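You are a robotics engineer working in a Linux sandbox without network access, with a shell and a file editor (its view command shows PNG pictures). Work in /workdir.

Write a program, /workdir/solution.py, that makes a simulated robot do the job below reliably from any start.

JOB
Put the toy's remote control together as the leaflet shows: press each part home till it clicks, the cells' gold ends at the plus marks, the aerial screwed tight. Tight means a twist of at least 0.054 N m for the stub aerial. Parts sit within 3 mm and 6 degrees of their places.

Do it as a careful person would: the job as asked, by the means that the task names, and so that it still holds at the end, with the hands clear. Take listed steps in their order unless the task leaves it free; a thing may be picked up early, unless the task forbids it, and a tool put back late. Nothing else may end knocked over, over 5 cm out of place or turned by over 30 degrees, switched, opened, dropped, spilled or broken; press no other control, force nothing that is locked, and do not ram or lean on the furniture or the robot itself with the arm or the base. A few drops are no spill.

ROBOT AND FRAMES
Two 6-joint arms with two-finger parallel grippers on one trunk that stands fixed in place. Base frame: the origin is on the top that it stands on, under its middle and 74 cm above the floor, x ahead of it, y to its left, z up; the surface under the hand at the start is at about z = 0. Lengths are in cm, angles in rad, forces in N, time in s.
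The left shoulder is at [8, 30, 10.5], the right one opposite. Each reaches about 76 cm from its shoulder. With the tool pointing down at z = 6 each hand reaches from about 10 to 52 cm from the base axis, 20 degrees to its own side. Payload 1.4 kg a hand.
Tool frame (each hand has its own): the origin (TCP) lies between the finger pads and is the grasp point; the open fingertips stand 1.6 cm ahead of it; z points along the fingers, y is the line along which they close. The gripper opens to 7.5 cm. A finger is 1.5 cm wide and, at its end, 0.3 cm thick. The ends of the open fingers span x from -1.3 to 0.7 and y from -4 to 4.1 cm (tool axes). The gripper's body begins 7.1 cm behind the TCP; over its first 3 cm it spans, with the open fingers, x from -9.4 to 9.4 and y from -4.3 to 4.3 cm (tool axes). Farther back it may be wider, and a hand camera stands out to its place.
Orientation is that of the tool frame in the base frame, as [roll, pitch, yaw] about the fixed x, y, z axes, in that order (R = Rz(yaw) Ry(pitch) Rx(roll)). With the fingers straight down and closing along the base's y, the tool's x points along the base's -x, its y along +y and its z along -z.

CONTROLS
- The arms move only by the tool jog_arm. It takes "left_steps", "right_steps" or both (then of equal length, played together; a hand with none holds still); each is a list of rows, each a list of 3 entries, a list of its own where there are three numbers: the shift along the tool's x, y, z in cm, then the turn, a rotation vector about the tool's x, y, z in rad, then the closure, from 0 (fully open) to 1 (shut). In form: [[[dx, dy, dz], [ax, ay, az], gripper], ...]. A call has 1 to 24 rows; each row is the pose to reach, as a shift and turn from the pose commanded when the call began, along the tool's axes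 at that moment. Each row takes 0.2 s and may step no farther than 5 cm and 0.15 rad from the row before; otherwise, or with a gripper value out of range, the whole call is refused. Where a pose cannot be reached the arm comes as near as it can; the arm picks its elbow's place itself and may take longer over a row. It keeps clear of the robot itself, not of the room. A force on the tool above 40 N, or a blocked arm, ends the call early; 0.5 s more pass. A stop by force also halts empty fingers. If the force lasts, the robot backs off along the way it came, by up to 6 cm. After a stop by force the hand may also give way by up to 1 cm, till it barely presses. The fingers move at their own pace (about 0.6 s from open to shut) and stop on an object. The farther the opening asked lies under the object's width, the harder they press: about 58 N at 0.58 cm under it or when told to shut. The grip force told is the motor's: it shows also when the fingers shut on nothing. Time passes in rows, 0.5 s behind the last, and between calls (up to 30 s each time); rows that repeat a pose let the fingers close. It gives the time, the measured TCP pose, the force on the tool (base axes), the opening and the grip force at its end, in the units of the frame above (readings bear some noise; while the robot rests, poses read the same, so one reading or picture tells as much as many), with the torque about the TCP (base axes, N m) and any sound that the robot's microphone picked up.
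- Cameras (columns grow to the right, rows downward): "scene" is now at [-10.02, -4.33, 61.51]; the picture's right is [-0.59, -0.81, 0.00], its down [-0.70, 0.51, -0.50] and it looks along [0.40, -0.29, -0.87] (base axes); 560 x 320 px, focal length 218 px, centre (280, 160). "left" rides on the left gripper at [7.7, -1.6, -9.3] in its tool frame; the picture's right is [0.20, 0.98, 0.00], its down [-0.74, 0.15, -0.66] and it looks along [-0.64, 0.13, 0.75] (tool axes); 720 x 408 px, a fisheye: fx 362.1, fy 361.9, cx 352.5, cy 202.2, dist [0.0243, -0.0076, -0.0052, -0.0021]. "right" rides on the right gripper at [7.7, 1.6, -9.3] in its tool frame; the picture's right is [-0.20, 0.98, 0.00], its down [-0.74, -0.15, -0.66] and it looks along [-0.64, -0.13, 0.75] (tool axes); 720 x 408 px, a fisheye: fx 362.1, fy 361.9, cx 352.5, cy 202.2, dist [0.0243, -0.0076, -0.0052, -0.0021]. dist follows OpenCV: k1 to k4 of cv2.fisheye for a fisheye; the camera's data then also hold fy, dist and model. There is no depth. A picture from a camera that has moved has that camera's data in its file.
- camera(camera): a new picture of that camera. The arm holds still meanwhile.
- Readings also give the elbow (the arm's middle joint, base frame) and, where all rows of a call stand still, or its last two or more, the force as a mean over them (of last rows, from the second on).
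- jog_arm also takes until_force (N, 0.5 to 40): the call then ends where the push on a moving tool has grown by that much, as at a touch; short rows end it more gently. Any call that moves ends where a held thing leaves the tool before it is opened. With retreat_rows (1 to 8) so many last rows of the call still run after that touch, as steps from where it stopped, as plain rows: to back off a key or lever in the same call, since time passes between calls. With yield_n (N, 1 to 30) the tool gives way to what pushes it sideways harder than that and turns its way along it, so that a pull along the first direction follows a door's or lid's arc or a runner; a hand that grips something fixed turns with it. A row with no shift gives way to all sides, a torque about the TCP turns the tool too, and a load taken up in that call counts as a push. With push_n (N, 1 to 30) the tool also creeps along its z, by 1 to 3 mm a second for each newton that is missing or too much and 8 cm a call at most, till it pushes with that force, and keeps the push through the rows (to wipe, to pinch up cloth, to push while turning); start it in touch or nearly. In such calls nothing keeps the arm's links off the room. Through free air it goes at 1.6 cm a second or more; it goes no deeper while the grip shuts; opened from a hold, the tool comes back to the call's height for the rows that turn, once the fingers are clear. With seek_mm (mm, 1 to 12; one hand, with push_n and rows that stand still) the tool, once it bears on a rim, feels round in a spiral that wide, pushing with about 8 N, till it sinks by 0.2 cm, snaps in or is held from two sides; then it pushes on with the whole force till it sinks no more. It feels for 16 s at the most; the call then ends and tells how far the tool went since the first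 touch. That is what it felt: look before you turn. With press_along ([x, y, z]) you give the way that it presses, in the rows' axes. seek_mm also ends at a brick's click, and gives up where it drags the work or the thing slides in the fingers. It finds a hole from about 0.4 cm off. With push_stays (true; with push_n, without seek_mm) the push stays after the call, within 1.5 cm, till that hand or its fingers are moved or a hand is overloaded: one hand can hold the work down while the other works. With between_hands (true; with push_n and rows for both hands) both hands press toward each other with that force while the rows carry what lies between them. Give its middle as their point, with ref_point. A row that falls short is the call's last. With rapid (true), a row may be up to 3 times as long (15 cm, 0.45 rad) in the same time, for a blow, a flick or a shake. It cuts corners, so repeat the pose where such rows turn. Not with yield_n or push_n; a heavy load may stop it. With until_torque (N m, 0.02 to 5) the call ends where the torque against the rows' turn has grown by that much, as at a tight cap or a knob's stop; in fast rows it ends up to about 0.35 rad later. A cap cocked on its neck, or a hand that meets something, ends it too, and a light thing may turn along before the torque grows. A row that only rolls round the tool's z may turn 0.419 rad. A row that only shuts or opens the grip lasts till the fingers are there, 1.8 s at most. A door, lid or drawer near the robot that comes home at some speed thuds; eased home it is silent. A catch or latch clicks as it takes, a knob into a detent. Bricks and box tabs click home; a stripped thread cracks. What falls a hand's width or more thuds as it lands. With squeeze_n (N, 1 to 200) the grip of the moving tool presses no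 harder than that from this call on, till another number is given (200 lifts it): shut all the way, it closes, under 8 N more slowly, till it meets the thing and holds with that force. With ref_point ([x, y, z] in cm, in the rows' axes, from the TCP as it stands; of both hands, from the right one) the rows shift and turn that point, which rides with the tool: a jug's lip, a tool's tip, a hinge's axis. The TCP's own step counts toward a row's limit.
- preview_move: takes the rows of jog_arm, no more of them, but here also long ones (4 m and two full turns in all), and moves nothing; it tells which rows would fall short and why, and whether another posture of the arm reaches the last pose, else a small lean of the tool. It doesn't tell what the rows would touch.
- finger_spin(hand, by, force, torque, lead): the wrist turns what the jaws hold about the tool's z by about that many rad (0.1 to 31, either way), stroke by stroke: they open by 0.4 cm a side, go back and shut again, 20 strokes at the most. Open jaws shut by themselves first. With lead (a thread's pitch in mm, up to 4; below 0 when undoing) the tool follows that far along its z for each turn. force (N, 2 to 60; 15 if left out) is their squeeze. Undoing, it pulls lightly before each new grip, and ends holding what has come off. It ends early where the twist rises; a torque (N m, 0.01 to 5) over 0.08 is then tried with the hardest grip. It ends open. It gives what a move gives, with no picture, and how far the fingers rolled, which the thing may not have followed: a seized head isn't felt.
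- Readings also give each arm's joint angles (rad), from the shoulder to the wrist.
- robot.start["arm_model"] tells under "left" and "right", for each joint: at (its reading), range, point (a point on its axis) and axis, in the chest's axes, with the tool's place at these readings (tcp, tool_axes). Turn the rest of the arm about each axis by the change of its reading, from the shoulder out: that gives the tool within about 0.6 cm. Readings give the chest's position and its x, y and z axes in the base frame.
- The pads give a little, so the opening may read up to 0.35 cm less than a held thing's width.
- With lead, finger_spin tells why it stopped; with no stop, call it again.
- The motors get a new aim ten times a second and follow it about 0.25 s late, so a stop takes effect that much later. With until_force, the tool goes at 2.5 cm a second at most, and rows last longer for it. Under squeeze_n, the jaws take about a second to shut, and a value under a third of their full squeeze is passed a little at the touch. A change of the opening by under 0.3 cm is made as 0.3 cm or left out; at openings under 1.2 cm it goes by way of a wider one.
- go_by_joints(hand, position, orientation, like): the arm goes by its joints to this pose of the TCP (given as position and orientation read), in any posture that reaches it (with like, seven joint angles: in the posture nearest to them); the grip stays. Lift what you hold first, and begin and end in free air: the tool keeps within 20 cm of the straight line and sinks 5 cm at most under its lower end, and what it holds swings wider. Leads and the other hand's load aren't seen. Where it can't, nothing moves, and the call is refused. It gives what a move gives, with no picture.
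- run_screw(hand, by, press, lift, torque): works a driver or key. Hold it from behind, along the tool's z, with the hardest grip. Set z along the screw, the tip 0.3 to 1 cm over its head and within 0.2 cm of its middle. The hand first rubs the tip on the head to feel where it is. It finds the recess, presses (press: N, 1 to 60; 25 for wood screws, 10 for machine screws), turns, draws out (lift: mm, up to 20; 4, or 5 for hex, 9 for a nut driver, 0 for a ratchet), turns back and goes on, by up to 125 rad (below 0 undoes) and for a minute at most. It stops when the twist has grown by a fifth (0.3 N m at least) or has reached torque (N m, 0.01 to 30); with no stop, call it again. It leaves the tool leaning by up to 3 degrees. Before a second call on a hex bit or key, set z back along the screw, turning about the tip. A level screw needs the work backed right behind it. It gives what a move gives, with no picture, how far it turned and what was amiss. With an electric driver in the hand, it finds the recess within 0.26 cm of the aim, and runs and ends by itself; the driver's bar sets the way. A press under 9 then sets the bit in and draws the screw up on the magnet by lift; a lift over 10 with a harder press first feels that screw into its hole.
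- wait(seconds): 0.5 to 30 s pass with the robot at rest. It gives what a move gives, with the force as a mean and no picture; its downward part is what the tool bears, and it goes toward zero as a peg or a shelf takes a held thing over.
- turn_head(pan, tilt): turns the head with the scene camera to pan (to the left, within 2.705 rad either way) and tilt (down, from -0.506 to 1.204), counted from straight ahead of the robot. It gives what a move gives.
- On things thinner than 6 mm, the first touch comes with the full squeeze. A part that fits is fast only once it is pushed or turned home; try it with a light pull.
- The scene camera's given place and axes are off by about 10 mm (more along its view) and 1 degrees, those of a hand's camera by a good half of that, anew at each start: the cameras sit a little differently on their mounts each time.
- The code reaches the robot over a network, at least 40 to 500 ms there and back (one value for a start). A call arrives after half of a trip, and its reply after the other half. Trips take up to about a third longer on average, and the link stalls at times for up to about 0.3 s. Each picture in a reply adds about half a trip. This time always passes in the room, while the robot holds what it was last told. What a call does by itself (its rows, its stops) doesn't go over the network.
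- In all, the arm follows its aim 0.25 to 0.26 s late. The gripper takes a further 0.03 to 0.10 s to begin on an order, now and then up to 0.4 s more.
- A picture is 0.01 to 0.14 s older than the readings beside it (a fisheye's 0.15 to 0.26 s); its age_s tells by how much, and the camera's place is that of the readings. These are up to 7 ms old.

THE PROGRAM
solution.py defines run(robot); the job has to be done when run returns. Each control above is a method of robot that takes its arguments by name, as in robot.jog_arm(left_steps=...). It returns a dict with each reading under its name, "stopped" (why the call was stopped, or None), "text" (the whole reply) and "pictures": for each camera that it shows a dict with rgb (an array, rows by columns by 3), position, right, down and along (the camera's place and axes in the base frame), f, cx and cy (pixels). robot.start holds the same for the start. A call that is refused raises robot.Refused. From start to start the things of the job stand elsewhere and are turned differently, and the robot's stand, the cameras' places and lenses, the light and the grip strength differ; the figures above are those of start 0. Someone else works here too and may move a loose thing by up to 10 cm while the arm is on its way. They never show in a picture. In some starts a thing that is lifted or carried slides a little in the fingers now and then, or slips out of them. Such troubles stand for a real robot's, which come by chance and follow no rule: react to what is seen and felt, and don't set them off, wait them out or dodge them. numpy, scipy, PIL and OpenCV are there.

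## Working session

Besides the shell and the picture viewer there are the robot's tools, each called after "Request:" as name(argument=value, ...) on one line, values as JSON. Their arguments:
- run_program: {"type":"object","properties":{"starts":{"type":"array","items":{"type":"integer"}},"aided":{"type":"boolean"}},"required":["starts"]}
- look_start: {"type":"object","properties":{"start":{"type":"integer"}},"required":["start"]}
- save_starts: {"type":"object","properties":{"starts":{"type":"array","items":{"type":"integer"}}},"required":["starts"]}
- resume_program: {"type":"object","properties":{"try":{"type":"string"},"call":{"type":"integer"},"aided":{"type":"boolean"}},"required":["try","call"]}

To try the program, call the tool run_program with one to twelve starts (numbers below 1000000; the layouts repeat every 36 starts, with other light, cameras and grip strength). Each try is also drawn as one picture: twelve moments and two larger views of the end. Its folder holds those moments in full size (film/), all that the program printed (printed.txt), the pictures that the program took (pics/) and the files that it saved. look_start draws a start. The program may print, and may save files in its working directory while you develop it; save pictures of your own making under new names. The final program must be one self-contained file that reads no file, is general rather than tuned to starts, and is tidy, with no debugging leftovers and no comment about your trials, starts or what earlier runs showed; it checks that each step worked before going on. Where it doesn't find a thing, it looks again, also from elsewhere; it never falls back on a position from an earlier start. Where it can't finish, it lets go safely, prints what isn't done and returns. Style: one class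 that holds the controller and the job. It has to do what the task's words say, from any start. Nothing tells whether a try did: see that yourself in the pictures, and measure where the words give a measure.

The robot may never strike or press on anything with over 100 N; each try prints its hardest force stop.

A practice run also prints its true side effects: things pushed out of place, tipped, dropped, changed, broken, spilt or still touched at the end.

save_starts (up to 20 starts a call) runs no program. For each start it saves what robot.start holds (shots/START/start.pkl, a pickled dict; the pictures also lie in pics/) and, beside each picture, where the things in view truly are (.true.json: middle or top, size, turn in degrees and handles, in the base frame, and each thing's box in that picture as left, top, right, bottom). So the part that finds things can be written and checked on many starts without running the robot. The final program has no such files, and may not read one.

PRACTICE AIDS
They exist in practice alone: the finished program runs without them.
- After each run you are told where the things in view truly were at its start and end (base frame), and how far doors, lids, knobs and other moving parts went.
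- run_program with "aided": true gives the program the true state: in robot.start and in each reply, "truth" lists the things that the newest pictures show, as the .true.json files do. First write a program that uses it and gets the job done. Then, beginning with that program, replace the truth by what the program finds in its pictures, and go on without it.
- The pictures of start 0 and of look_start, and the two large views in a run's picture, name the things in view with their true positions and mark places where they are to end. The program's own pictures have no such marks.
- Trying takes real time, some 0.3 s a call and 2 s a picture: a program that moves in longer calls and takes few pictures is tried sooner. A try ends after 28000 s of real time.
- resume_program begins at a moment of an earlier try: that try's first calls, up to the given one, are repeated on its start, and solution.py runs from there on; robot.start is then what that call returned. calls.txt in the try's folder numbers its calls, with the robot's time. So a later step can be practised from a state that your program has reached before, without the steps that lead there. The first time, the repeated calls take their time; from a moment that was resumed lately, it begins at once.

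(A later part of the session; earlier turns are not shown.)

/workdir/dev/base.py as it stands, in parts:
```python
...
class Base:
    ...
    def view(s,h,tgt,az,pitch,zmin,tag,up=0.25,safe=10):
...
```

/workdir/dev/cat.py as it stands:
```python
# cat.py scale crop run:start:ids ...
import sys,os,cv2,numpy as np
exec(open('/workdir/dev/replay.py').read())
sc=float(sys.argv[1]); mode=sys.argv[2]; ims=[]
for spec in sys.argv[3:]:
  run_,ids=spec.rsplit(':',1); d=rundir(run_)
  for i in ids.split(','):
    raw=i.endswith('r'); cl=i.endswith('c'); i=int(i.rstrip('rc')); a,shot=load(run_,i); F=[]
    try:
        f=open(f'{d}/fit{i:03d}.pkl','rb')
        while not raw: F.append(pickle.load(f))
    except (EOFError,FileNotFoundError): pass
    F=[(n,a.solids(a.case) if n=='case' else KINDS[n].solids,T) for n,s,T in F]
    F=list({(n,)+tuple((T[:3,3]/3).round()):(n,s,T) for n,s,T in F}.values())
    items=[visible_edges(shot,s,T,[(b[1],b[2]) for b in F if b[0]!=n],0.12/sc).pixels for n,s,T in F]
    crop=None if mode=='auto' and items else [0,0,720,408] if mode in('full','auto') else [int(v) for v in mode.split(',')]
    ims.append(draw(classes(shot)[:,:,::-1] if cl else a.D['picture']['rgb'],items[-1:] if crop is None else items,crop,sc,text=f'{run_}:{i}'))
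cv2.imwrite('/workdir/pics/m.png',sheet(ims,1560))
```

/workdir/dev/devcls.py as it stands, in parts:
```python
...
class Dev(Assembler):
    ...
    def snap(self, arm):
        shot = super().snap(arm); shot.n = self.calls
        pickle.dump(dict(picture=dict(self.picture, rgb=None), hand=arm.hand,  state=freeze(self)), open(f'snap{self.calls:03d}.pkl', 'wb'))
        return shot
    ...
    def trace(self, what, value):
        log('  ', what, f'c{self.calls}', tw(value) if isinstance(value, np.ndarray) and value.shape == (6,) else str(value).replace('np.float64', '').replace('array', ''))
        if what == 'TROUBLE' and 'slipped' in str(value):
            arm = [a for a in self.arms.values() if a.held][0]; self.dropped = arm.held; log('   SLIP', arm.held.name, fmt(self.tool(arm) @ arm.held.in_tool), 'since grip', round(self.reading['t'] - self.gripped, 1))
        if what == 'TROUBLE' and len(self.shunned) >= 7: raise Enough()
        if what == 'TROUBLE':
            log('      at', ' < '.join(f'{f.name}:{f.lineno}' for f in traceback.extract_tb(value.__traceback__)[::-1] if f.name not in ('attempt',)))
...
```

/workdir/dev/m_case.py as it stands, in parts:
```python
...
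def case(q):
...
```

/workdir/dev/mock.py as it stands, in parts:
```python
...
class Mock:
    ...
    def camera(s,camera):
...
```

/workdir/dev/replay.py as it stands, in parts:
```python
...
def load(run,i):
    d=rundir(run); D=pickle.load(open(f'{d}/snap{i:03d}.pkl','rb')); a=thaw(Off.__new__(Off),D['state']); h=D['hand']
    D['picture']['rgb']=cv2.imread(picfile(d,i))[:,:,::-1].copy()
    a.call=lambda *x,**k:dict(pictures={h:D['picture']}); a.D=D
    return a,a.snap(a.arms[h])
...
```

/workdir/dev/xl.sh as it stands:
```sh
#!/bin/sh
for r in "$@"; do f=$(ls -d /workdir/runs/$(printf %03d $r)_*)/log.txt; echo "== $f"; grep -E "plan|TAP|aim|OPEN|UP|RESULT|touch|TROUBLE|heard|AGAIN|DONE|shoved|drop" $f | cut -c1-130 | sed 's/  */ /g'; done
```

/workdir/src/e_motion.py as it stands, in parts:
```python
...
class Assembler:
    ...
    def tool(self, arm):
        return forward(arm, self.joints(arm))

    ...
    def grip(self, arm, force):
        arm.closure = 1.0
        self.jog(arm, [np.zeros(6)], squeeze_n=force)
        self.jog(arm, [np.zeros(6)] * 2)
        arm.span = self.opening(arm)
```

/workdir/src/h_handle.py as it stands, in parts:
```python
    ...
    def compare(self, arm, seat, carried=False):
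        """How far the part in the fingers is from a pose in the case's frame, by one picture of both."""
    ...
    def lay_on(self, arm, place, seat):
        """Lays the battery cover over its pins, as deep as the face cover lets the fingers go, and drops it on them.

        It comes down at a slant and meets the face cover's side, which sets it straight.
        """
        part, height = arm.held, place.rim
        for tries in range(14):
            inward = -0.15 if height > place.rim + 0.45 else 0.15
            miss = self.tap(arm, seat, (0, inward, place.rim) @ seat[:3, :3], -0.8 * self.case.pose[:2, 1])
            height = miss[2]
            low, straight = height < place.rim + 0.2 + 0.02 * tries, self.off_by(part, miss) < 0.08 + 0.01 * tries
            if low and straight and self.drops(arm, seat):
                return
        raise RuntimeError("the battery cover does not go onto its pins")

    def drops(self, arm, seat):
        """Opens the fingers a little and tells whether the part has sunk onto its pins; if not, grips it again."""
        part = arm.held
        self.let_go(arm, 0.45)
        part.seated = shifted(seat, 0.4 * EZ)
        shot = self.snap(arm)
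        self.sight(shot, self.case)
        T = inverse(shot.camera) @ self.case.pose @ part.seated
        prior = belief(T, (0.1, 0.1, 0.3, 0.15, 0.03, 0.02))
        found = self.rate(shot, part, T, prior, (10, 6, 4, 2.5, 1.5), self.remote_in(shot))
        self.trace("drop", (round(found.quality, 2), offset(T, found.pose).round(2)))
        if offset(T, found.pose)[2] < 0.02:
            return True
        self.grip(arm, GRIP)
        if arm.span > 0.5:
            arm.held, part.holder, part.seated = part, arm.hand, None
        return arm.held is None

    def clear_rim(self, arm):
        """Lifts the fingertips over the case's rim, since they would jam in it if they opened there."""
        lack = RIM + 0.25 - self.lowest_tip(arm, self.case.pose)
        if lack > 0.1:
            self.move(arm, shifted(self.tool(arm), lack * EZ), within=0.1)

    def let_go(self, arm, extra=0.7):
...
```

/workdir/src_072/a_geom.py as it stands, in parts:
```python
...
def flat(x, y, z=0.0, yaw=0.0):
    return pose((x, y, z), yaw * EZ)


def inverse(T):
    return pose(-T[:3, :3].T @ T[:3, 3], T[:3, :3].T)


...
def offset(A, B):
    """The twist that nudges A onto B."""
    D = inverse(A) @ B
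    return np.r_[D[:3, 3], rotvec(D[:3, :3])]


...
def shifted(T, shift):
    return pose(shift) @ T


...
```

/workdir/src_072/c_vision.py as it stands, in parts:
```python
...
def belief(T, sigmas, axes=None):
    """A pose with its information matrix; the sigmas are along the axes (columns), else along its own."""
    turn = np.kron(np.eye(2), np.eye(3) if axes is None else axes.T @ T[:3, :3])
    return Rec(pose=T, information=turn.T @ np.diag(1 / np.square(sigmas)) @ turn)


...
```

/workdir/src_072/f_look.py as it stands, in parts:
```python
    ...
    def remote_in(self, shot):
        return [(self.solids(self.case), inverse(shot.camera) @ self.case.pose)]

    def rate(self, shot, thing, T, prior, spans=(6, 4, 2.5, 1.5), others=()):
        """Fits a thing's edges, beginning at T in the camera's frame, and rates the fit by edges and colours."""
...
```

```bash
cd /workdir && dev/xl.sh 76 77 | grep -v "^ touch.*o 2.2"
```

```text
== /workdir/runs/076_start191/log.txt
 plan c1027 ('battery cover', 'right', (1.8000000000000003), (0.0), ([24., -2.]))
 touch c1036 32.59 1.38 0.17 -177.58 23.04 -58.14 F -0.6 0.1 4.8 o 4.0
 plan c1049 ('battery cover', 'left', (0.6000000000000001), (0.0), None)
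 touch c1059 10.16 -10.85 0.04 179.86 11.89 -123.86 F -0.7 -1.0 4.9 o 3.94
 TAP c1078 0.19 -2.31 1.91 -0.34 -0.15 0.24 F -0.8 -0.9 5.1 o 2.26
 TAP c1081 0.34 -1.91 1.94 0.01 0.15 0.03 F -1.6 -1.5 5.4 o 2.26
 TAP c1084 0.24 -1.81 2.73 -0.46 0.49 0.07 F -1.7 -1.0 5.3 o 2.26
 drop c1086 ((0.4), ([-0.09, -0.06, 0.08, 0.04, -0.04, -0. ]))
 OPEN forced True [([0.4, -2.8, 2.1], [0.9, 3.2], -180, 29)]
 touch c1103 -0.32 -1.75 2.07 -178.94 0.48 0.34 F 1.7 3.5 3.0 o 0.0
 TROUBLE c1106 the battery cover does not sit home
 shoved c1123 left [([1.1, -6.2, 0.6], [0.0, 1.2], -179, 180)]
 shoved c1137 left [([0.6, -6.23, 0.6], [0.0, 1.2], -179, 180)]
 shoved c1150 left [([0.6, -6.23, 0.6], [0.0, 1.2], -179, 180)]
 touch c1164 -0.39 -1.66 1.91 -179.61 0.5 0.14 F 0.4 2.1 4.2 o 0.0
 TROUBLE c1167 the battery cover does not sit home
 shoved c1185 left [([1.02, -6.15, 0.6], [0.0, 1.2], -179, 180)]
 shoved c1201 left [([0.66, -6.15, 0.6], [0.0, 1.2], -179, 180)]
 shoved c1215 left [([0.6, -6.23, 0.6], [0.0, 1.2], -179, 180)]
 touch c1224 -0.04 -1.69 1.99 179.97 0.14 -59.1 F 0.9 -0.2 4.7 o 0.0
 TROUBLE c1231 the battery cover does not sit home
 plan c1237 ('battery cover', 'left', (1.9226551352848797), (3.120449762180999e-08), None)
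 touch c1246 -2.53 -6.19 0.05 179.12 11.6 -179.31 F -0.3 -0.8 5.2 o 3.01
 TAP c1264 0.28 -2.17 2.13 -0.39 -0.14 0.25 F -0.4 0.1 4.5 o 2.23
 TAP c1267 0.32 -1.92 2.07 0.12 -0.03 -0.06 F -1.3 -0.4 4.4 o 2.23
 TAP c1270 0.35 -1.9 2.09 -0.2 0.14 0.06 F -0.4 -1.1 4.7 o 2.23
 drop c1272 ((0.85), ([-0.41, -0.02, 0.72, 0.08, 0.01, -0. ]))
 OPEN forced False [([0.38, -1.8, 2.7], [2.0, 3.3], -180, 180)]
 TAP c1277 0.06 -1.87 1.9 -0.27 0.51 0.12 F -0.6 -0.8 4.4 o 2.23
 TAP c1280 0.04 -1.87 1.99 -0.39 -0.38 0.11 F -1.2 -0.9 6.0 o 2.23
 drop c1282 ((0.96), ([-0.24, -0.06, 0.65, 0.03, 0.03, 0.01]))
 TAP c1287 -0.23 -1.89 1.93 -0.03 0.39 -0.17 F -1.5 0.4 4.1 o 2.23
 TAP c1290 -0.06 -1.92 1.93 -0.4 0.2 -0.3 F -1.1 -1.3 5.0 o 2.23
 drop c1292 ((0.96), ([-0.11, -0.03, 0.38, 0. , 0.01, -0.01]))
 TAP c1297 -0.08 -1.89 1.96 0.58 0.34 0.06 F -0.9 -0.2 3.5 o 2.23
 drop c1299 ((0.96), ([-0.4 , -0.08, 0.69, 0.03, 0.04, 0.01]))
 TAP c1304 -0.16 -1.87 1.93 -0.83 0.43 0.12 F -0.6 -0.6 3.6 o 2.23
 TAP c1307 -0.09 -1.87 1.94 0.22 0.18 0.18 F -1.7 -1.6 4.3 o 2.23
 drop c1309 ((0.95), ([-0.34, -0.07, 0.62, 0.06, 0.03, 0.01]))
 TAP c1314 -0.09 -1.86 1.98 0.07 0.79 0.12 F -0.7 -1.0 3.0 o 2.23
 drop c1316 ((0.96), ([-0.37, -0.04, 0.64, 0.03, 0.03, 0.01]))
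 TAP c1321 -0.07 -1.9 1.95 -0.35 -0.01 0.24 F -1.1 -0.7 3.6 o 2.23
 drop c1323 ((0.89), ([-0.03, 0.11, 0.27, 0.11, 0. , 0. ]))
 TAP c1328 0.05 -1.8 2.61 0.19 0.4 -0.37 F -1.9 -1.2 7.7 o 2.23
 TAP c1331 -0.23 -1.93 1.98 0.37 0.05 0.19 F -0.2 1.0 5.1 o 2.23
 TAP c1334 0.11 -1.91 2.03 -0.55 0.04 -0.05 F -1.6 -1.9 5.0 o 2.23
 drop c1336 ((0.82), ([-0.57, -0.02, 0.71, 0.1 , 0.01, -0. ]))
 TAP c1341 -0.17 -1.9 2.09 -0.63 0.73 -0.06 F -1.7 -0.5 3.2 o 2.23
 drop c1343 ((0.92), ([-0.34, 0.01, 0.58, 0.07, 0.02, 0. ]))
 TAP c1348 -0.08 -1.88 1.99 0.03 0.07 0.04 F -0.3 -0.6 5.9 o 2.23
 drop c1350 ((0.91), ([-0.3 , 0.01, 0.58, 0.09, 0.02, 0. ]))
 TROUBLE c1352 the battery cover does not go onto its pins
 plan c1368 ('case', 'left', (3.0983015841885373), (0.0012930052710945431), ([24., -6.]))
 touch c1376 -0.1 -0.04 0.44 -179.75 34.42 -179.43 F -1.8 1.4 4.7 o 7.44
 touch c1390 15.06 -11.44 -0.22 0.05 -0.84 56.89 F -1.1 -0.2 1.7 o 6.11
 plan c1397 ('case', 'right', (2.0011079746742864), (0.0012930052710945431), None)
 touch c1408 -0.04 0.06 0.21 179.99 22.96 179.87 F -1.0 -0.9 4.0 o 7.47
 touch c1418 -8.21 -0.3 0.16 0.14 -0.56 30.32 F -0.1 0.7 2.3 o 6.11
 plan c1425 ('battery cover', 'right', (1.4283028833670293), (2.425787702348018e-08), None)
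 touch c1436 9.07 10.03 0.31 -177.49 12.48 -60.95 F 0.2 0.3 3.9 o 4.0
 TAP c1455 0.2 -2.42 1.93 1.08 1.31 179.59 F 0.0 -1.7 3.6 o 2.23
 TAP c1458 0.11 -2.0 2.1 0.72 -0.16 179.98 F 1.1 -1.7 4.4 o 2.23
 TAP c1461 0.1 -1.99 2.09 0.23 -0.02 179.99 F -0.1 -1.2 4.1 o 2.23
 drop c1463 ((0.95), ([ 0.01, 0.01, 0.53, 0.03, 0.01, -0.01]))
 OPEN forced False [([0.07, -1.89, 2.7], [2.0, 3.3], 0, 180)]
 TAP c1468 -0.24 -1.96 1.95 -0.55 0.87 -179.82 F -0.3 -1.5 4.1 o 2.23
 TAP c1471 0.03 -1.95 2.03 -0.34 0.61 179.96 F 0.1 -2.5 3.8 o 2.23
 drop c1473 ((0.89), ([ 0.08, 0. , 0.52, 0.03, 0.01, -0.01]))
 TAP c1478 0.48 -1.69 2.43 0.29 2.47 -179.61 F -0.4 -2.0 6.6 o 2.23
 TAP c1481 -0.37 -1.83 2.2 -0.94 -1.46 179.69 F 1.1 -3.0 5.9 o 2.23
 TAP c1484 -0.28 -2.14 1.65 0.52 -1.23 179.69 F 1.3 -1.0 4.8 o 2.23
 TAP c1487 -0.02 -1.88 2.4 0.65 -1.49 179.96 F 0.8 -2.3 4.5 o 2.23
 TAP c1490 0.06 -2.13 1.88 0.08 0.82 179.79 F -0.5 -2.0 3.3 o 2.23
 TAP c1493 -0.17 -2.01 1.85 -0.05 -0.51 178.96 F 1.2 -1.3 5.1 o 2.23
 TAP c1496 -0.01 -1.68 2.52 0.42 -0.58 -179.26 F 1.5 -0.6 5.4 o 2.23
 TAP c1499 0.04 -2.12 1.88 0.07 0.36 179.72 F 0.6 -0.6 4.7 o 2.23
 TAP c1502 -0.12 -1.79 2.47 -0.26 -0.9 -179.56 F 1.6 -0.5 3.6 o 2.23
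 TAP c1505 -0.11 -2.11 1.85 -0.01 0.03 179.75 F 0.4 -2.0 4.7 o 2.23
 TAP c1508 0.04 -1.75 2.56 0.04 -0.39 -179.72 F 1.1 -1.0 5.7 o 2.23
 TAP c1511 0.02 -2.11 1.86 -0.21 -0.26 179.72 F 0.1 -1.4 3.6 o 2.23
 TROUBLE c1511 the battery cover does not go onto its pins
 plan c1525 ('battery cover', 'left', (1.3720570989584804), (0.14351567432188325), None)
 touch c1536 -3.91 -9.51 0.06 -178.82 -11.86 -179.01 F 0.1 -0.1 3.4 o 3.13
 TAP c1559 0.08 -1.98 2.03 -0.76 0.41 -0.44 F -0.8 -0.8 3.6 o 2.26
 TAP c1562 0.26 -1.93 2.01 -0.4 0.33 0.21 F -1.4 -0.6 3.1 o 2.26
 TAP c1565 0.29 -1.98 1.99 -0.77 0.61 -0.09 F 0.1 -0.6 3.7 o 2.26
 drop c1567 ((0.93), ([ 0.3 , -0.04, 0.45, -0. , -0. , 0. ]))
 OPEN forced False [([0.38, -1.95, 2.7], [2.0, 3.3], -180, 180)]
 TAP c1572 0.18 -2.21 1.87 0.87 1.6 0.26 F 0.7 -0.7 4.9 o 2.26
 TAP c1575 -0.16 -1.97 1.95 -0.45 0.96 -0.23 F 1.2 -0.6 3.9 o 2.26
 TAP c1578 -0.13 -1.99 1.95 -0.75 0.61 -0.21 F -0.5 -0.3 4.6 o 2.26
 TAP c1581 -0.07 -1.98 2.01 -0.13 -0.29 -0.09 F 1.3 -1.2 4.7 o 2.26
 drop c1583 ((0.77), ([ 0. , -0.06, 0.65, 0.09, -0.05, 0.02]))
 touch c1587 0.15 -1.63 2.11 0.72 -0.31 -0.05 F 0.3 -1.8 5.3 o 2.33
 TAP c1588 0.14 -1.91 2.11 0.19 -0.52 0.87 F 0.3 -1.8 5.3 o 2.33
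 touch c1590 -0.01 -1.87 2.13 -0.31 -0.15 0.15 F 0.6 -1.3 4.4 o 2.33
 TAP c1591 -0.0 -1.85 2.15 -0.26 -0.03 0.05 F 0.6 -1.3 4.4 o 2.33
 drop c1593 ((0.82), ([-0.08, 0.2 , -1.4 , 0.21, -0.01, 0. ]))
 touch c1605 -0.16 -1.89 1.97 -179.91 0.22 -0.1 F -0.9 -0.2 3.7 o 0.0
 TROUBLE c1609 the battery cover does not sit home
 shoved c1624 right [([0.25, -4.88, 1.2], [0.0, 2.4], 179, 90)]
 shoved c1637 right [([-0.33, -4.87, 1.2], [0.0, 2.4], 179, 90)]
 shoved c1657 right [([-0.14, -4.75, 0.6], [0.0, 1.2], -180, 180)]
 touch c1671 -0.14 -1.87 2.04 179.89 0.07 -29.97 F -0.4 -0.3 5.5 o 0.0
 TROUBLE c1678 the battery cover does not sit home
 shoved c1695 right [([0.36, -4.71, 0.6], [0.0, 1.2], -180, 180)]
 shoved c1709 right [([0.03, -4.8, 0.6], [0.0, 1.2], -179, 180)]
 shoved c1720 right [([0.03, -4.8, 0.6], [0.0, 1.2], -179, 180)]
 touch c1733 0.02 -1.79 2.04 -179.77 -0.16 -29.89 F -1.1 -1.2 4.6 o 0.0
 TROUBLE c1741 the battery cover does not sit home
== /workdir/runs/077_start161/log.txt
 plan c1056 ('battery cover', 'right', (0.6000000000000001), (0.0), None)
 touch c1065 -1.02 24.12 0.51 179.41 12.64 176.48 F 0.0 0.0 2.5 o 4.0
 TROUBLE c1073 the case is not where it was
 plan c1088 ('battery cover', 'right', (1.0192030912873875), (1.3065655271686405e-10), None)
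 touch c1101 -8.31 -10.05 0.12 179.11 -11.51 -168.09 F -0.2 1.0 3.8 o 3.94
 TAP c1122 0.27 -2.22 1.64 1.3 -1.77 179.96 F 0.9 1.4 4.2 o 2.27
 TAP c1126 0.47 -1.98 1.68 0.38 -1.45 179.82 F 1.3 1.0 4.7 o 2.27
 TAP c1129 0.4 -1.91 1.69 0.34 -1.48 -179.45 F 1.0 0.8 3.1 o 2.27
 drop c1131 ((0.87), ([-0.41, -0.12, -0.15, -0.07, -0.06, 0.02]))
 OPEN forced True [([0.43, -2.01, 2.4], [1.8, 3.0], 0, 0)]
 touch c1143 -0.06 -1.96 1.95 179.9 -0.13 -0.24 F 0.3 1.1 3.7 o 0.0
 TROUBLE c1147 the battery cover does not sit home
 shoved c1164 left [([0.68, -6.43, 0.6], [0.0, 1.2], 0, 180)]
 shoved c1177 left [([0.47, -6.48, 0.6], [0.0, 1.2], 0, 180)]
 shoved c1188 left [([0.47, -6.48, 0.6], [0.0, 1.2], 0, 180)]
 touch c1199 -0.07 -1.97 1.96 179.88 -0.19 -0.13 F 0.0 0.6 4.0 o 0.0
 TROUBLE c1203 the battery cover does not sit home
 shoved c1219 left [([0.75, -6.5, 0.6], [0.0, 1.2], 0, 180)]
 shoved c1231 left [([0.39, -6.55, 0.6], [0.0, 1.2], 0, 180)]
 shoved c1242 left [([0.39, -6.55, 0.6], [0.0, 1.2], 0, 180)]
 touch c1251 -0.21 -1.82 1.81 -179.8 0.3 0.06 F 0.7 -0.3 4.3 o 0.0
 TROUBLE c1255 the battery cover does not sit home
 plan c1261 ('battery cover', 'right', (2.5270086153648355), (0.24919442255440066), None)
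 touch c1273 -2.37 -6.52 -0.12 -179.76 11.35 -179.23 F 0.2 0.7 3.7 o 4.0
 TAP c1292 0.11 -1.94 1.98 0.56 0.2 179.91 F 1.0 1.1 3.3 o 2.23
 TAP c1295 0.24 -1.95 1.95 0.37 0.33 -179.88 F 1.0 0.3 3.4 o 2.23
 TAP c1298 0.37 -2.0 1.92 0.59 0.82 -179.9 F 1.1 0.7 3.9 o 2.23
 drop c1300 ((0.79), ([0.22, 0.09, 0.44, 0.08, 0.03, 0.01]))
 OPEN forced False [([0.29, -2.0, 2.7], [2.0, 3.3], 0, 179)]
 TAP c1305 0.34 -1.97 1.87 0.21 0.68 -179.63 F 0.2 1.4 4.3 o 2.23
 TAP c1308 0.09 -2.01 1.8 0.15 0.84 -179.79 F 0.6 0.5 4.4 o 2.23
 TAP c1311 -0.18 -1.85 2.42 -0.29 0.68 -179.81 F 1.1 -0.4 4.5 o 2.23
 TAP c1314 -0.21 -1.82 2.38 -0.19 0.89 179.97 F 1.2 -0.8 4.8 o 2.23
 TAP c1317 -0.13 -1.82 2.3 -0.93 1.71 -179.73 F 1.2 0.7 5.5 o 2.23
 TAP c1320 0.44 -2.31 1.69 0.53 1.85 179.89 F 0.2 0.7 5.4 o 2.23
 TAP c1323 -0.01 -1.99 2.17 0.73 -0.62 179.68 F 0.5 1.8 5.3 o 2.23
 drop c1325 ((0.7), ([ 0.07, -0.02, -1.02, 0.14, -0.07, -0.01]))
 touch c1340 -0.11 -1.83 1.94 179.94 -0.08 -30.1 F 0.5 0.3 2.1 o 0.0
 TROUBLE c1349 the battery cover does not sit home
 shoved c1366 left [([0.1, -4.69, 1.2], [0.0, 2.4], -1, 90)]
 shoved c1378 left [([-0.26, -4.73, 1.2], [0.0, 2.4], -1, 90)]
 shoved c1395 left [([-0.31, -4.37, 0.6], [0.0, 1.2], 0, 180)]
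 touch c1408 -0.18 -2.01 2.0 179.63 -0.35 0.02 F 0.0 0.1 3.6 o 0.0
 TROUBLE c1412 the battery cover does not sit home
 shoved c1430 left [([0.04, -4.47, 0.6], [0.0, 1.2], 0, 180)]
 shoved c1443 left [([-0.38, -4.44, 0.6], [0.0, 1.2], 0, 180)]
 shoved c1454 left [([-0.38, -4.44, 0.6], [0.0, 1.2], 0, 180)]
 touch c1463 -0.15 -2.03 1.79 -179.85 0.21 59.73 F 0.5 0.1 3.2 o 0.0
 TROUBLE c1467 the battery cover does not sit home
 plan c1473 ('battery cover', 'left', (3.815835972651565), (0.3319738233660745), ([20., -8.]))
 TROUBLE c1483 the grip on the battery cover failed
```

```bash
cd /workdir && grep -n "def measure_held" -A22 src/f_look.py src/g_plan.py src/i_find.py | cut -d- -f3- | head -30; grep -n "def belief" -A6 src/*.py | cut -d- -f3-; cat dev/replay.py
```

```text
src/f_look.py:299:    def measure_held(self, shot, loose=False):
        """Fits the pose of the part in the fingers, which is near its anchor unless it has slid."""
        arm = shot.arm
        part, view = arm.held, inverse(arm.mount)
        axes = view[:3, :3]
        T = view @ part.in_tool
        if not loose:
            pitch = 0.03 if part.kind.high[0] > 2 else 0.008
            prior = belief(view @ part.anchor, [0.15, 0.06, 0.02, 0.008, pitch, 0.012], axes)
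            return self.rate(shot, part, T, prior, (4, 2.5, 1.5), self.remote_in(shot))
        if part.kind.high[0] > 2:
            shifts, sigmas = lattice(axes, (1.0, 0.1, 0.9), (8, 1, 6)), [0.5, 0.08, 0.5, 0.02, 0.2, 0.02]
        else:
            shifts, sigmas = lattice(axes, (0, 0.1, 0.8), (0, 1, 8)), [0.15, 0.08, 0.25, 0.02, 0.06, 0.02]
        _, guess = search(shot, part.kind.solids, part.kind.colours, T, shifts)
        return self.rate(shot, part, guess, belief(T, sigmas, axes), (8, 6, 4, 2.5, 1.5))
src/c_vision.py:153:def belief(T, sigmas, axes=None):
    """A pose with its information matrix; the sigmas are along the axes (columns), else along its own."""
    turn = np.kron(np.eye(2), np.eye(3) if axes is None else axes.T @ T[:3, :3])
    return Rec(pose=T, information=turn.T @ np.diag(1 / np.square(sigmas)) @ turn)


def edge_equations(lens, T, edges, targets):
exec(open('/workdir/dev/lib.py').read())
for _f in [''.join(open(f).read() for f in sorted(glob.glob('/workdir/src/[e-y]_*.py')))]: exec(compile(_f,'cls','exec'))
exec(open('/workdir/dev/devcls.py').read().replace("open('log.txt', 'w')","sys.stdout").split('class Dev')[0])
class Off(Assembler):
    def trace(s,*a): pass
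    def get(s,n,k=0): return [t for t in s.things if t.name==n][k]
def rundir(run):
    r,s=str(run).split(':'); return f'/workdir/runs/{int(r):03d}_start{s}'
def snaps(d): return sorted(int(os.path.basename(f)[4:-4]) for f in glob.glob(d+'/snap*.pkl'))
def picfile(d,i):
    P=sorted((int(os.path.basename(f).split('_')[0]),f) for f in glob.glob(d+'/pics/*.png') if 'scene' not in f); S=snaps(d)
    C=[int(l.split()[0]) for l in open(d+'/calls.txt') if l.split()[-1]=='camera']
    if set(S)<=set(C): return sorted((int(os.path.basename(f).split('_')[0]),f) for f in glob.glob(d+'/pics/*.png'))[C.index(i)-len(C)][1]
    return P[S.index(i)-len(S)][1]
def load(run,i):
    d=rundir(run); D=pickle.load(open(f'{d}/snap{i:03d}.pkl','rb')); a=thaw(Off.__new__(Off),D['state']); h=D['hand']
    D['picture']['rgb']=cv2.imread(picfile(d,i))[:,:,::-1].copy()
    a.call=lambda *x,**k:dict(pictures={h:D['picture']}); a.D=D
    return a,a.snap(a.arms[h])
def state(run,k): return thaw(Off.__new__(Off),pickle.load(open(f'{rundir(run)}/state{k}.pkl','rb')))
def layout(s):
    f='/workdir/dev/layouts.json'
    if os.path.exists(f): return json.load(open(f))[s%36]
    seen={}
    for c in ['scene','right','left']:
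        for t in json.load(open(f'/workdir/shots/{s%36}/pics/000_{c}.true.json'))['things']: seen[(t['name'],tuple(t['centre']))]=t
    return list(seen.values())
def world(s):
    st=pickle.load(open(f'/workdir/shots/{s}/start.pkl','rb')); a=Off(Rec(start=st)); a.call=lambda *x,**k:dict(pictures=st['pictures'])
    for arm in a.arms.values(): arm.caution=0
    for t in sorted(layout(s),key=lambda t:'rest' not in t['name']):
        th=[k for k in a.things if k.name==TN.get(t['name']) and k.pose is None]
        if th: th=th[0]; th.pose=flat(*t['centre'][:2],t['centre'][2] if th.name=='cell' else a.support(th,t['centre'][:2]).height,np.radians(t['yaw'])); th.truth=t; th.trust=1.3
    a.things=[t for t in a.things if t.pose is not None]
    a.shots=a.photograph_room()[:1]; a.calibrate_head(a.shots); a.map_room(a.shots)
    return a
def truth_rel(self, name):
    c = [t for t in self.truth if t['name'] == 'remote control case']
    if not c: return None
    C = inverse(flat(*c[0]['centre'][:2], 0, np.radians(c[0]['yaw'])))
    out = [(carry(C, t['centre']).round(2).tolist(), t['foot_top_z'], round(float(wrap(t['yaw'] - c[0]['yaw'], 360))), t['tilt']) for t in self.truth if TN.get(t['name'], '').endswith(upright(name))]
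    return [o for o in out if np.linalg.norm(o[0][:2]) < 8]
```

```bash
cd /workdir && export OMP_NUM_THREADS=1 && cat > /tmp/t.py <<'E'
exec(open('/workdir/dev/replay.py').read())
for run,i,j in (('73:191',1096,1098),('74:191',1086,1088),('75:161',1119,1121),('77:161',1129,1131),('76:191',1084,1086),('76:191',1280,1282),('77:161',1323,1325)):
    a,s=load(run,i); arm=s.arm; part=arm.held
    m=a.compare(arm,flat(0,-1.92,1.2)); held=a.tool(arm)@part.in_tool
    b,t=load(run,j); b.case.pose=a.case.pose; view=inverse(t.camera)
    out=[]
    for dz in (0,0.5):
        T=view@shifted(held,-dz*EZ)
        r=b.rate(t,part,T,belief(T,(0.03,0.08,0.3,0.15,0.03,0.01)),(6,4,2.5,1.5),b.remote_in(t))
        out.append((round(r.merit,2),offset(view@held,r.pose).round(2).tolist()))
    print(run,i,round(m[2],2),*out)
E
python /tmp/t.py; python dev/cat.py 1 auto 77:161:1129r 77:161:1131r 75:161:1119r 75:161:1121r
```

```text
73:191 1096 0.9 (np.float64(1.66), [0.1, 0.17, -0.61, 0.08, 0.03, -0.0]) (np.float64(1.65), [0.04, 0.17, -0.63, 0.08, 0.03, -0.0])
74:191 1086 0.64 (np.float64(1.64), [-0.03, 0.12, -0.43, 0.09, 0.02, 0.0]) (np.float64(1.64), [-0.03, 0.12, -0.43, 0.09, 0.02, 0.0])
75:161 1119 0.73 (np.float64(1.61), [0.02, 0.08, -0.46, 0.07, -0.01, -0.0]) (np.float64(1.67), [0.06, 0.08, -0.48, 0.07, -0.0, -0.0])
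77:161 1129 0.49 (np.float64(1.49), [-0.01, -0.1, -0.21, -0.07, -0.03, 0.0]) (np.float64(1.46), [-0.01, -0.1, -0.21, -0.07, -0.03, 0.0])
76:191 1084 1.53 (0.0, [0.01, 0.02, 0.25, 0.08, -0.0, 0.0]) (np.float64(0.29), [-0.01, 0.04, -0.61, 0.31, -0.0, 0.0])
76:191 1280 0.79 (np.float64(1.71), [-0.06, -0.05, 0.06, 0.0, 0.01, -0.0]) (np.float64(1.63), [-0.18, -0.04, 0.17, 0.07, 0.02, 0.0])
77:161 1323 0.97 (np.float64(-0.04), [-0.07, 0.08, -0.4, 0.07, -0.02, -0.01]) (np.float64(-0.02), [0.11, 0.1, -0.46, 0.08, 0.02, -0.01])
```

View /workdir/pics/m.png

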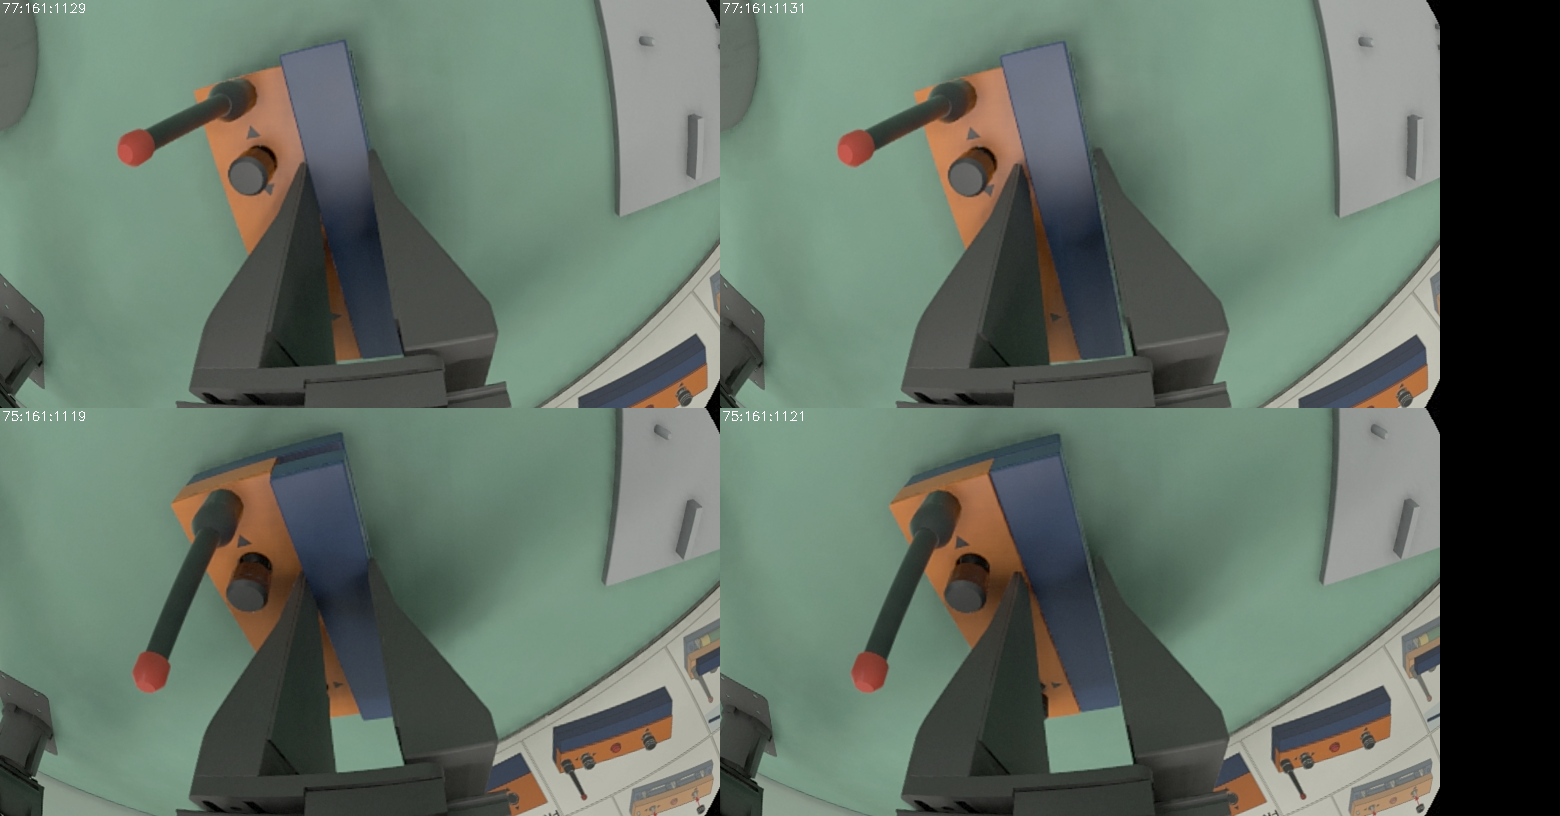

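```bash
cd /workdir && export OMP_NUM_THREADS=1 && cat > /tmp/t.py <<'E'
exec(open('/workdir/dev/replay.py').read())
def level(a,shot,part,held,sig):
    fits=[]
    for dz in (0,0.5):
        T=inverse(shot.camera)@shifted(held,-dz*EZ)
        fits.append(a.rate(shot,part,T,belief(T,sig),(6,4,2.5,1.5),a.remote_in(shot)))
    r=max(fits,key=lambda r:r.merit)
    return round(float((shot.camera@r.pose)[2,3]-held[2,3]),2)
for run,i,j in (('73:191',1096,1098),('74:191',1086,1088),('75:161',1119,1121),('77:161',1129,1131),('76:191',1280,1282),('76:191',1290,1292),('77:161',1298,1300)):
    a,s=load(run,i); arm=s.arm; part=arm.held
    m=a.compare(arm,flat(0,-1.92,1.2)); held=a.tool(arm)@part.in_tool
    b,t=load(run,j); b.case.pose=a.case.pose
    print(run,i,round(m[2],2),[(level(a,s,part,held,sig),level(b,t,part,held,sig)) for sig in ((0.03,0.08,0.3,0.15,0.03,0.01),(0.02,0.08,0.3,0.03,0.02,0.01),(0.02,0.05,0.3,0.01,0.01,0.005))])
E
python /tmp/t.py
```

```text
73:191 1096 0.9 [(0.0, -0.6), (-0.02, -0.59), (-0.02, -0.57)]
74:191 1086 0.64 [(0.01, -0.43), (0.01, -0.44), (0.01, -0.45)]
75:161 1119 0.73 [(-0.06, -0.48), (-0.05, -0.5), (0.01, -0.52)]
77:161 1129 0.49 [(-0.06, -0.21), (-0.06, -0.2), (0.01, -0.14)]
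76:191 1280 0.79 [(0.11, 0.06), (0.1, 0.05), (0.1, 0.05)]
76:191 1290 0.73 [(0.09, 0.08), (0.08, 0.07), (0.08, 0.07)]
77:161 1298 0.72 [(0.04, 0.05), (0.01, 0.03), (-0.01, -0.0)]
```

```bash
cd /workdir && python - <<'E'
exec(open('dev/ed.py').read())
s=open('src/h_handle.py').read()
a=s.index('    def drops('); b=s.index('    def clear_rim(')
s=s[:a]+'''    def drops(self, arm, seat):
        """Opens the fingers a little and tells whether the part has sunk onto its pins; if not, grips it again."""
        part = arm.held
        self.let_go(arm, 0.45)
        shot = self.snap(arm)
        guesses = [inverse(shot.camera) @ shifted(part.pose, -depth * EZ) for depth in (0, 0.5)]
        fits = [self.rate(shot, part, T, belief(T, (0.02, 0.05, 0.3, 0.01, 0.01, 0.005)), others=self.remote_in(shot))
                for T in guesses]
        sunk = -offset(guesses[0], max(fits, key=lambda result: result.merit).pose)[2]
        self.trace("drop", round(sunk, 2))
        if sunk < 0.3:
            self.grip(arm, GRIP)
            if arm.span > 0.5:
                arm.held, part.holder = part, arm.hand
        return arm.held is None

'''+s[b:]
s=s.replace('self.drops(arm, seat)','self.drops(arm)').replace('def drops(self, arm, seat)','def drops(self, arm)')
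open('src/h_handle.py','w').write(s)
E
./mk.sh dev/none.py; sed -i 's/|drop"/|drop "/' dev/xl.sh; cat dev/st.py
```

```text
# st.py runs... : taps / pushes / troubles per step
import sys,glob,re,collections
for r in sys.argv[1:]:
  for f in sorted(glob.glob(f'/workdir/runs/{int(r):03d}_*/log.txt')):
    out=[]; cur=None
    for l in open(f):
        if l.startswith('STEP'): cur=dict(n=' '.join(l.split()[2:-2]),t=0,p=0,x=0,r=0); out.append(cur); prev=''
        elif cur is None: continue
        elif l.startswith('   TAP'): cur['t']+=1
        elif l.startswith('   TROUBLE'): cur['x']+=1
        elif l.startswith('   hold'): cur['r']+=1
        elif l.startswith('   touch') and prev.startswith('   tips'): cur['p']+=1
        if l.startswith(('   tips','   touch')): prev=l
    print(f.split('start')[1][:-8],' '.join(f"{c['n'][:3]}:{c['t']}"+(f"p{c['p']}" if c['p'] else '')+'!'*c['x'] for c in out if c['n'] not in('calibrate_camera','survey','take_stock','settle_case')))
```

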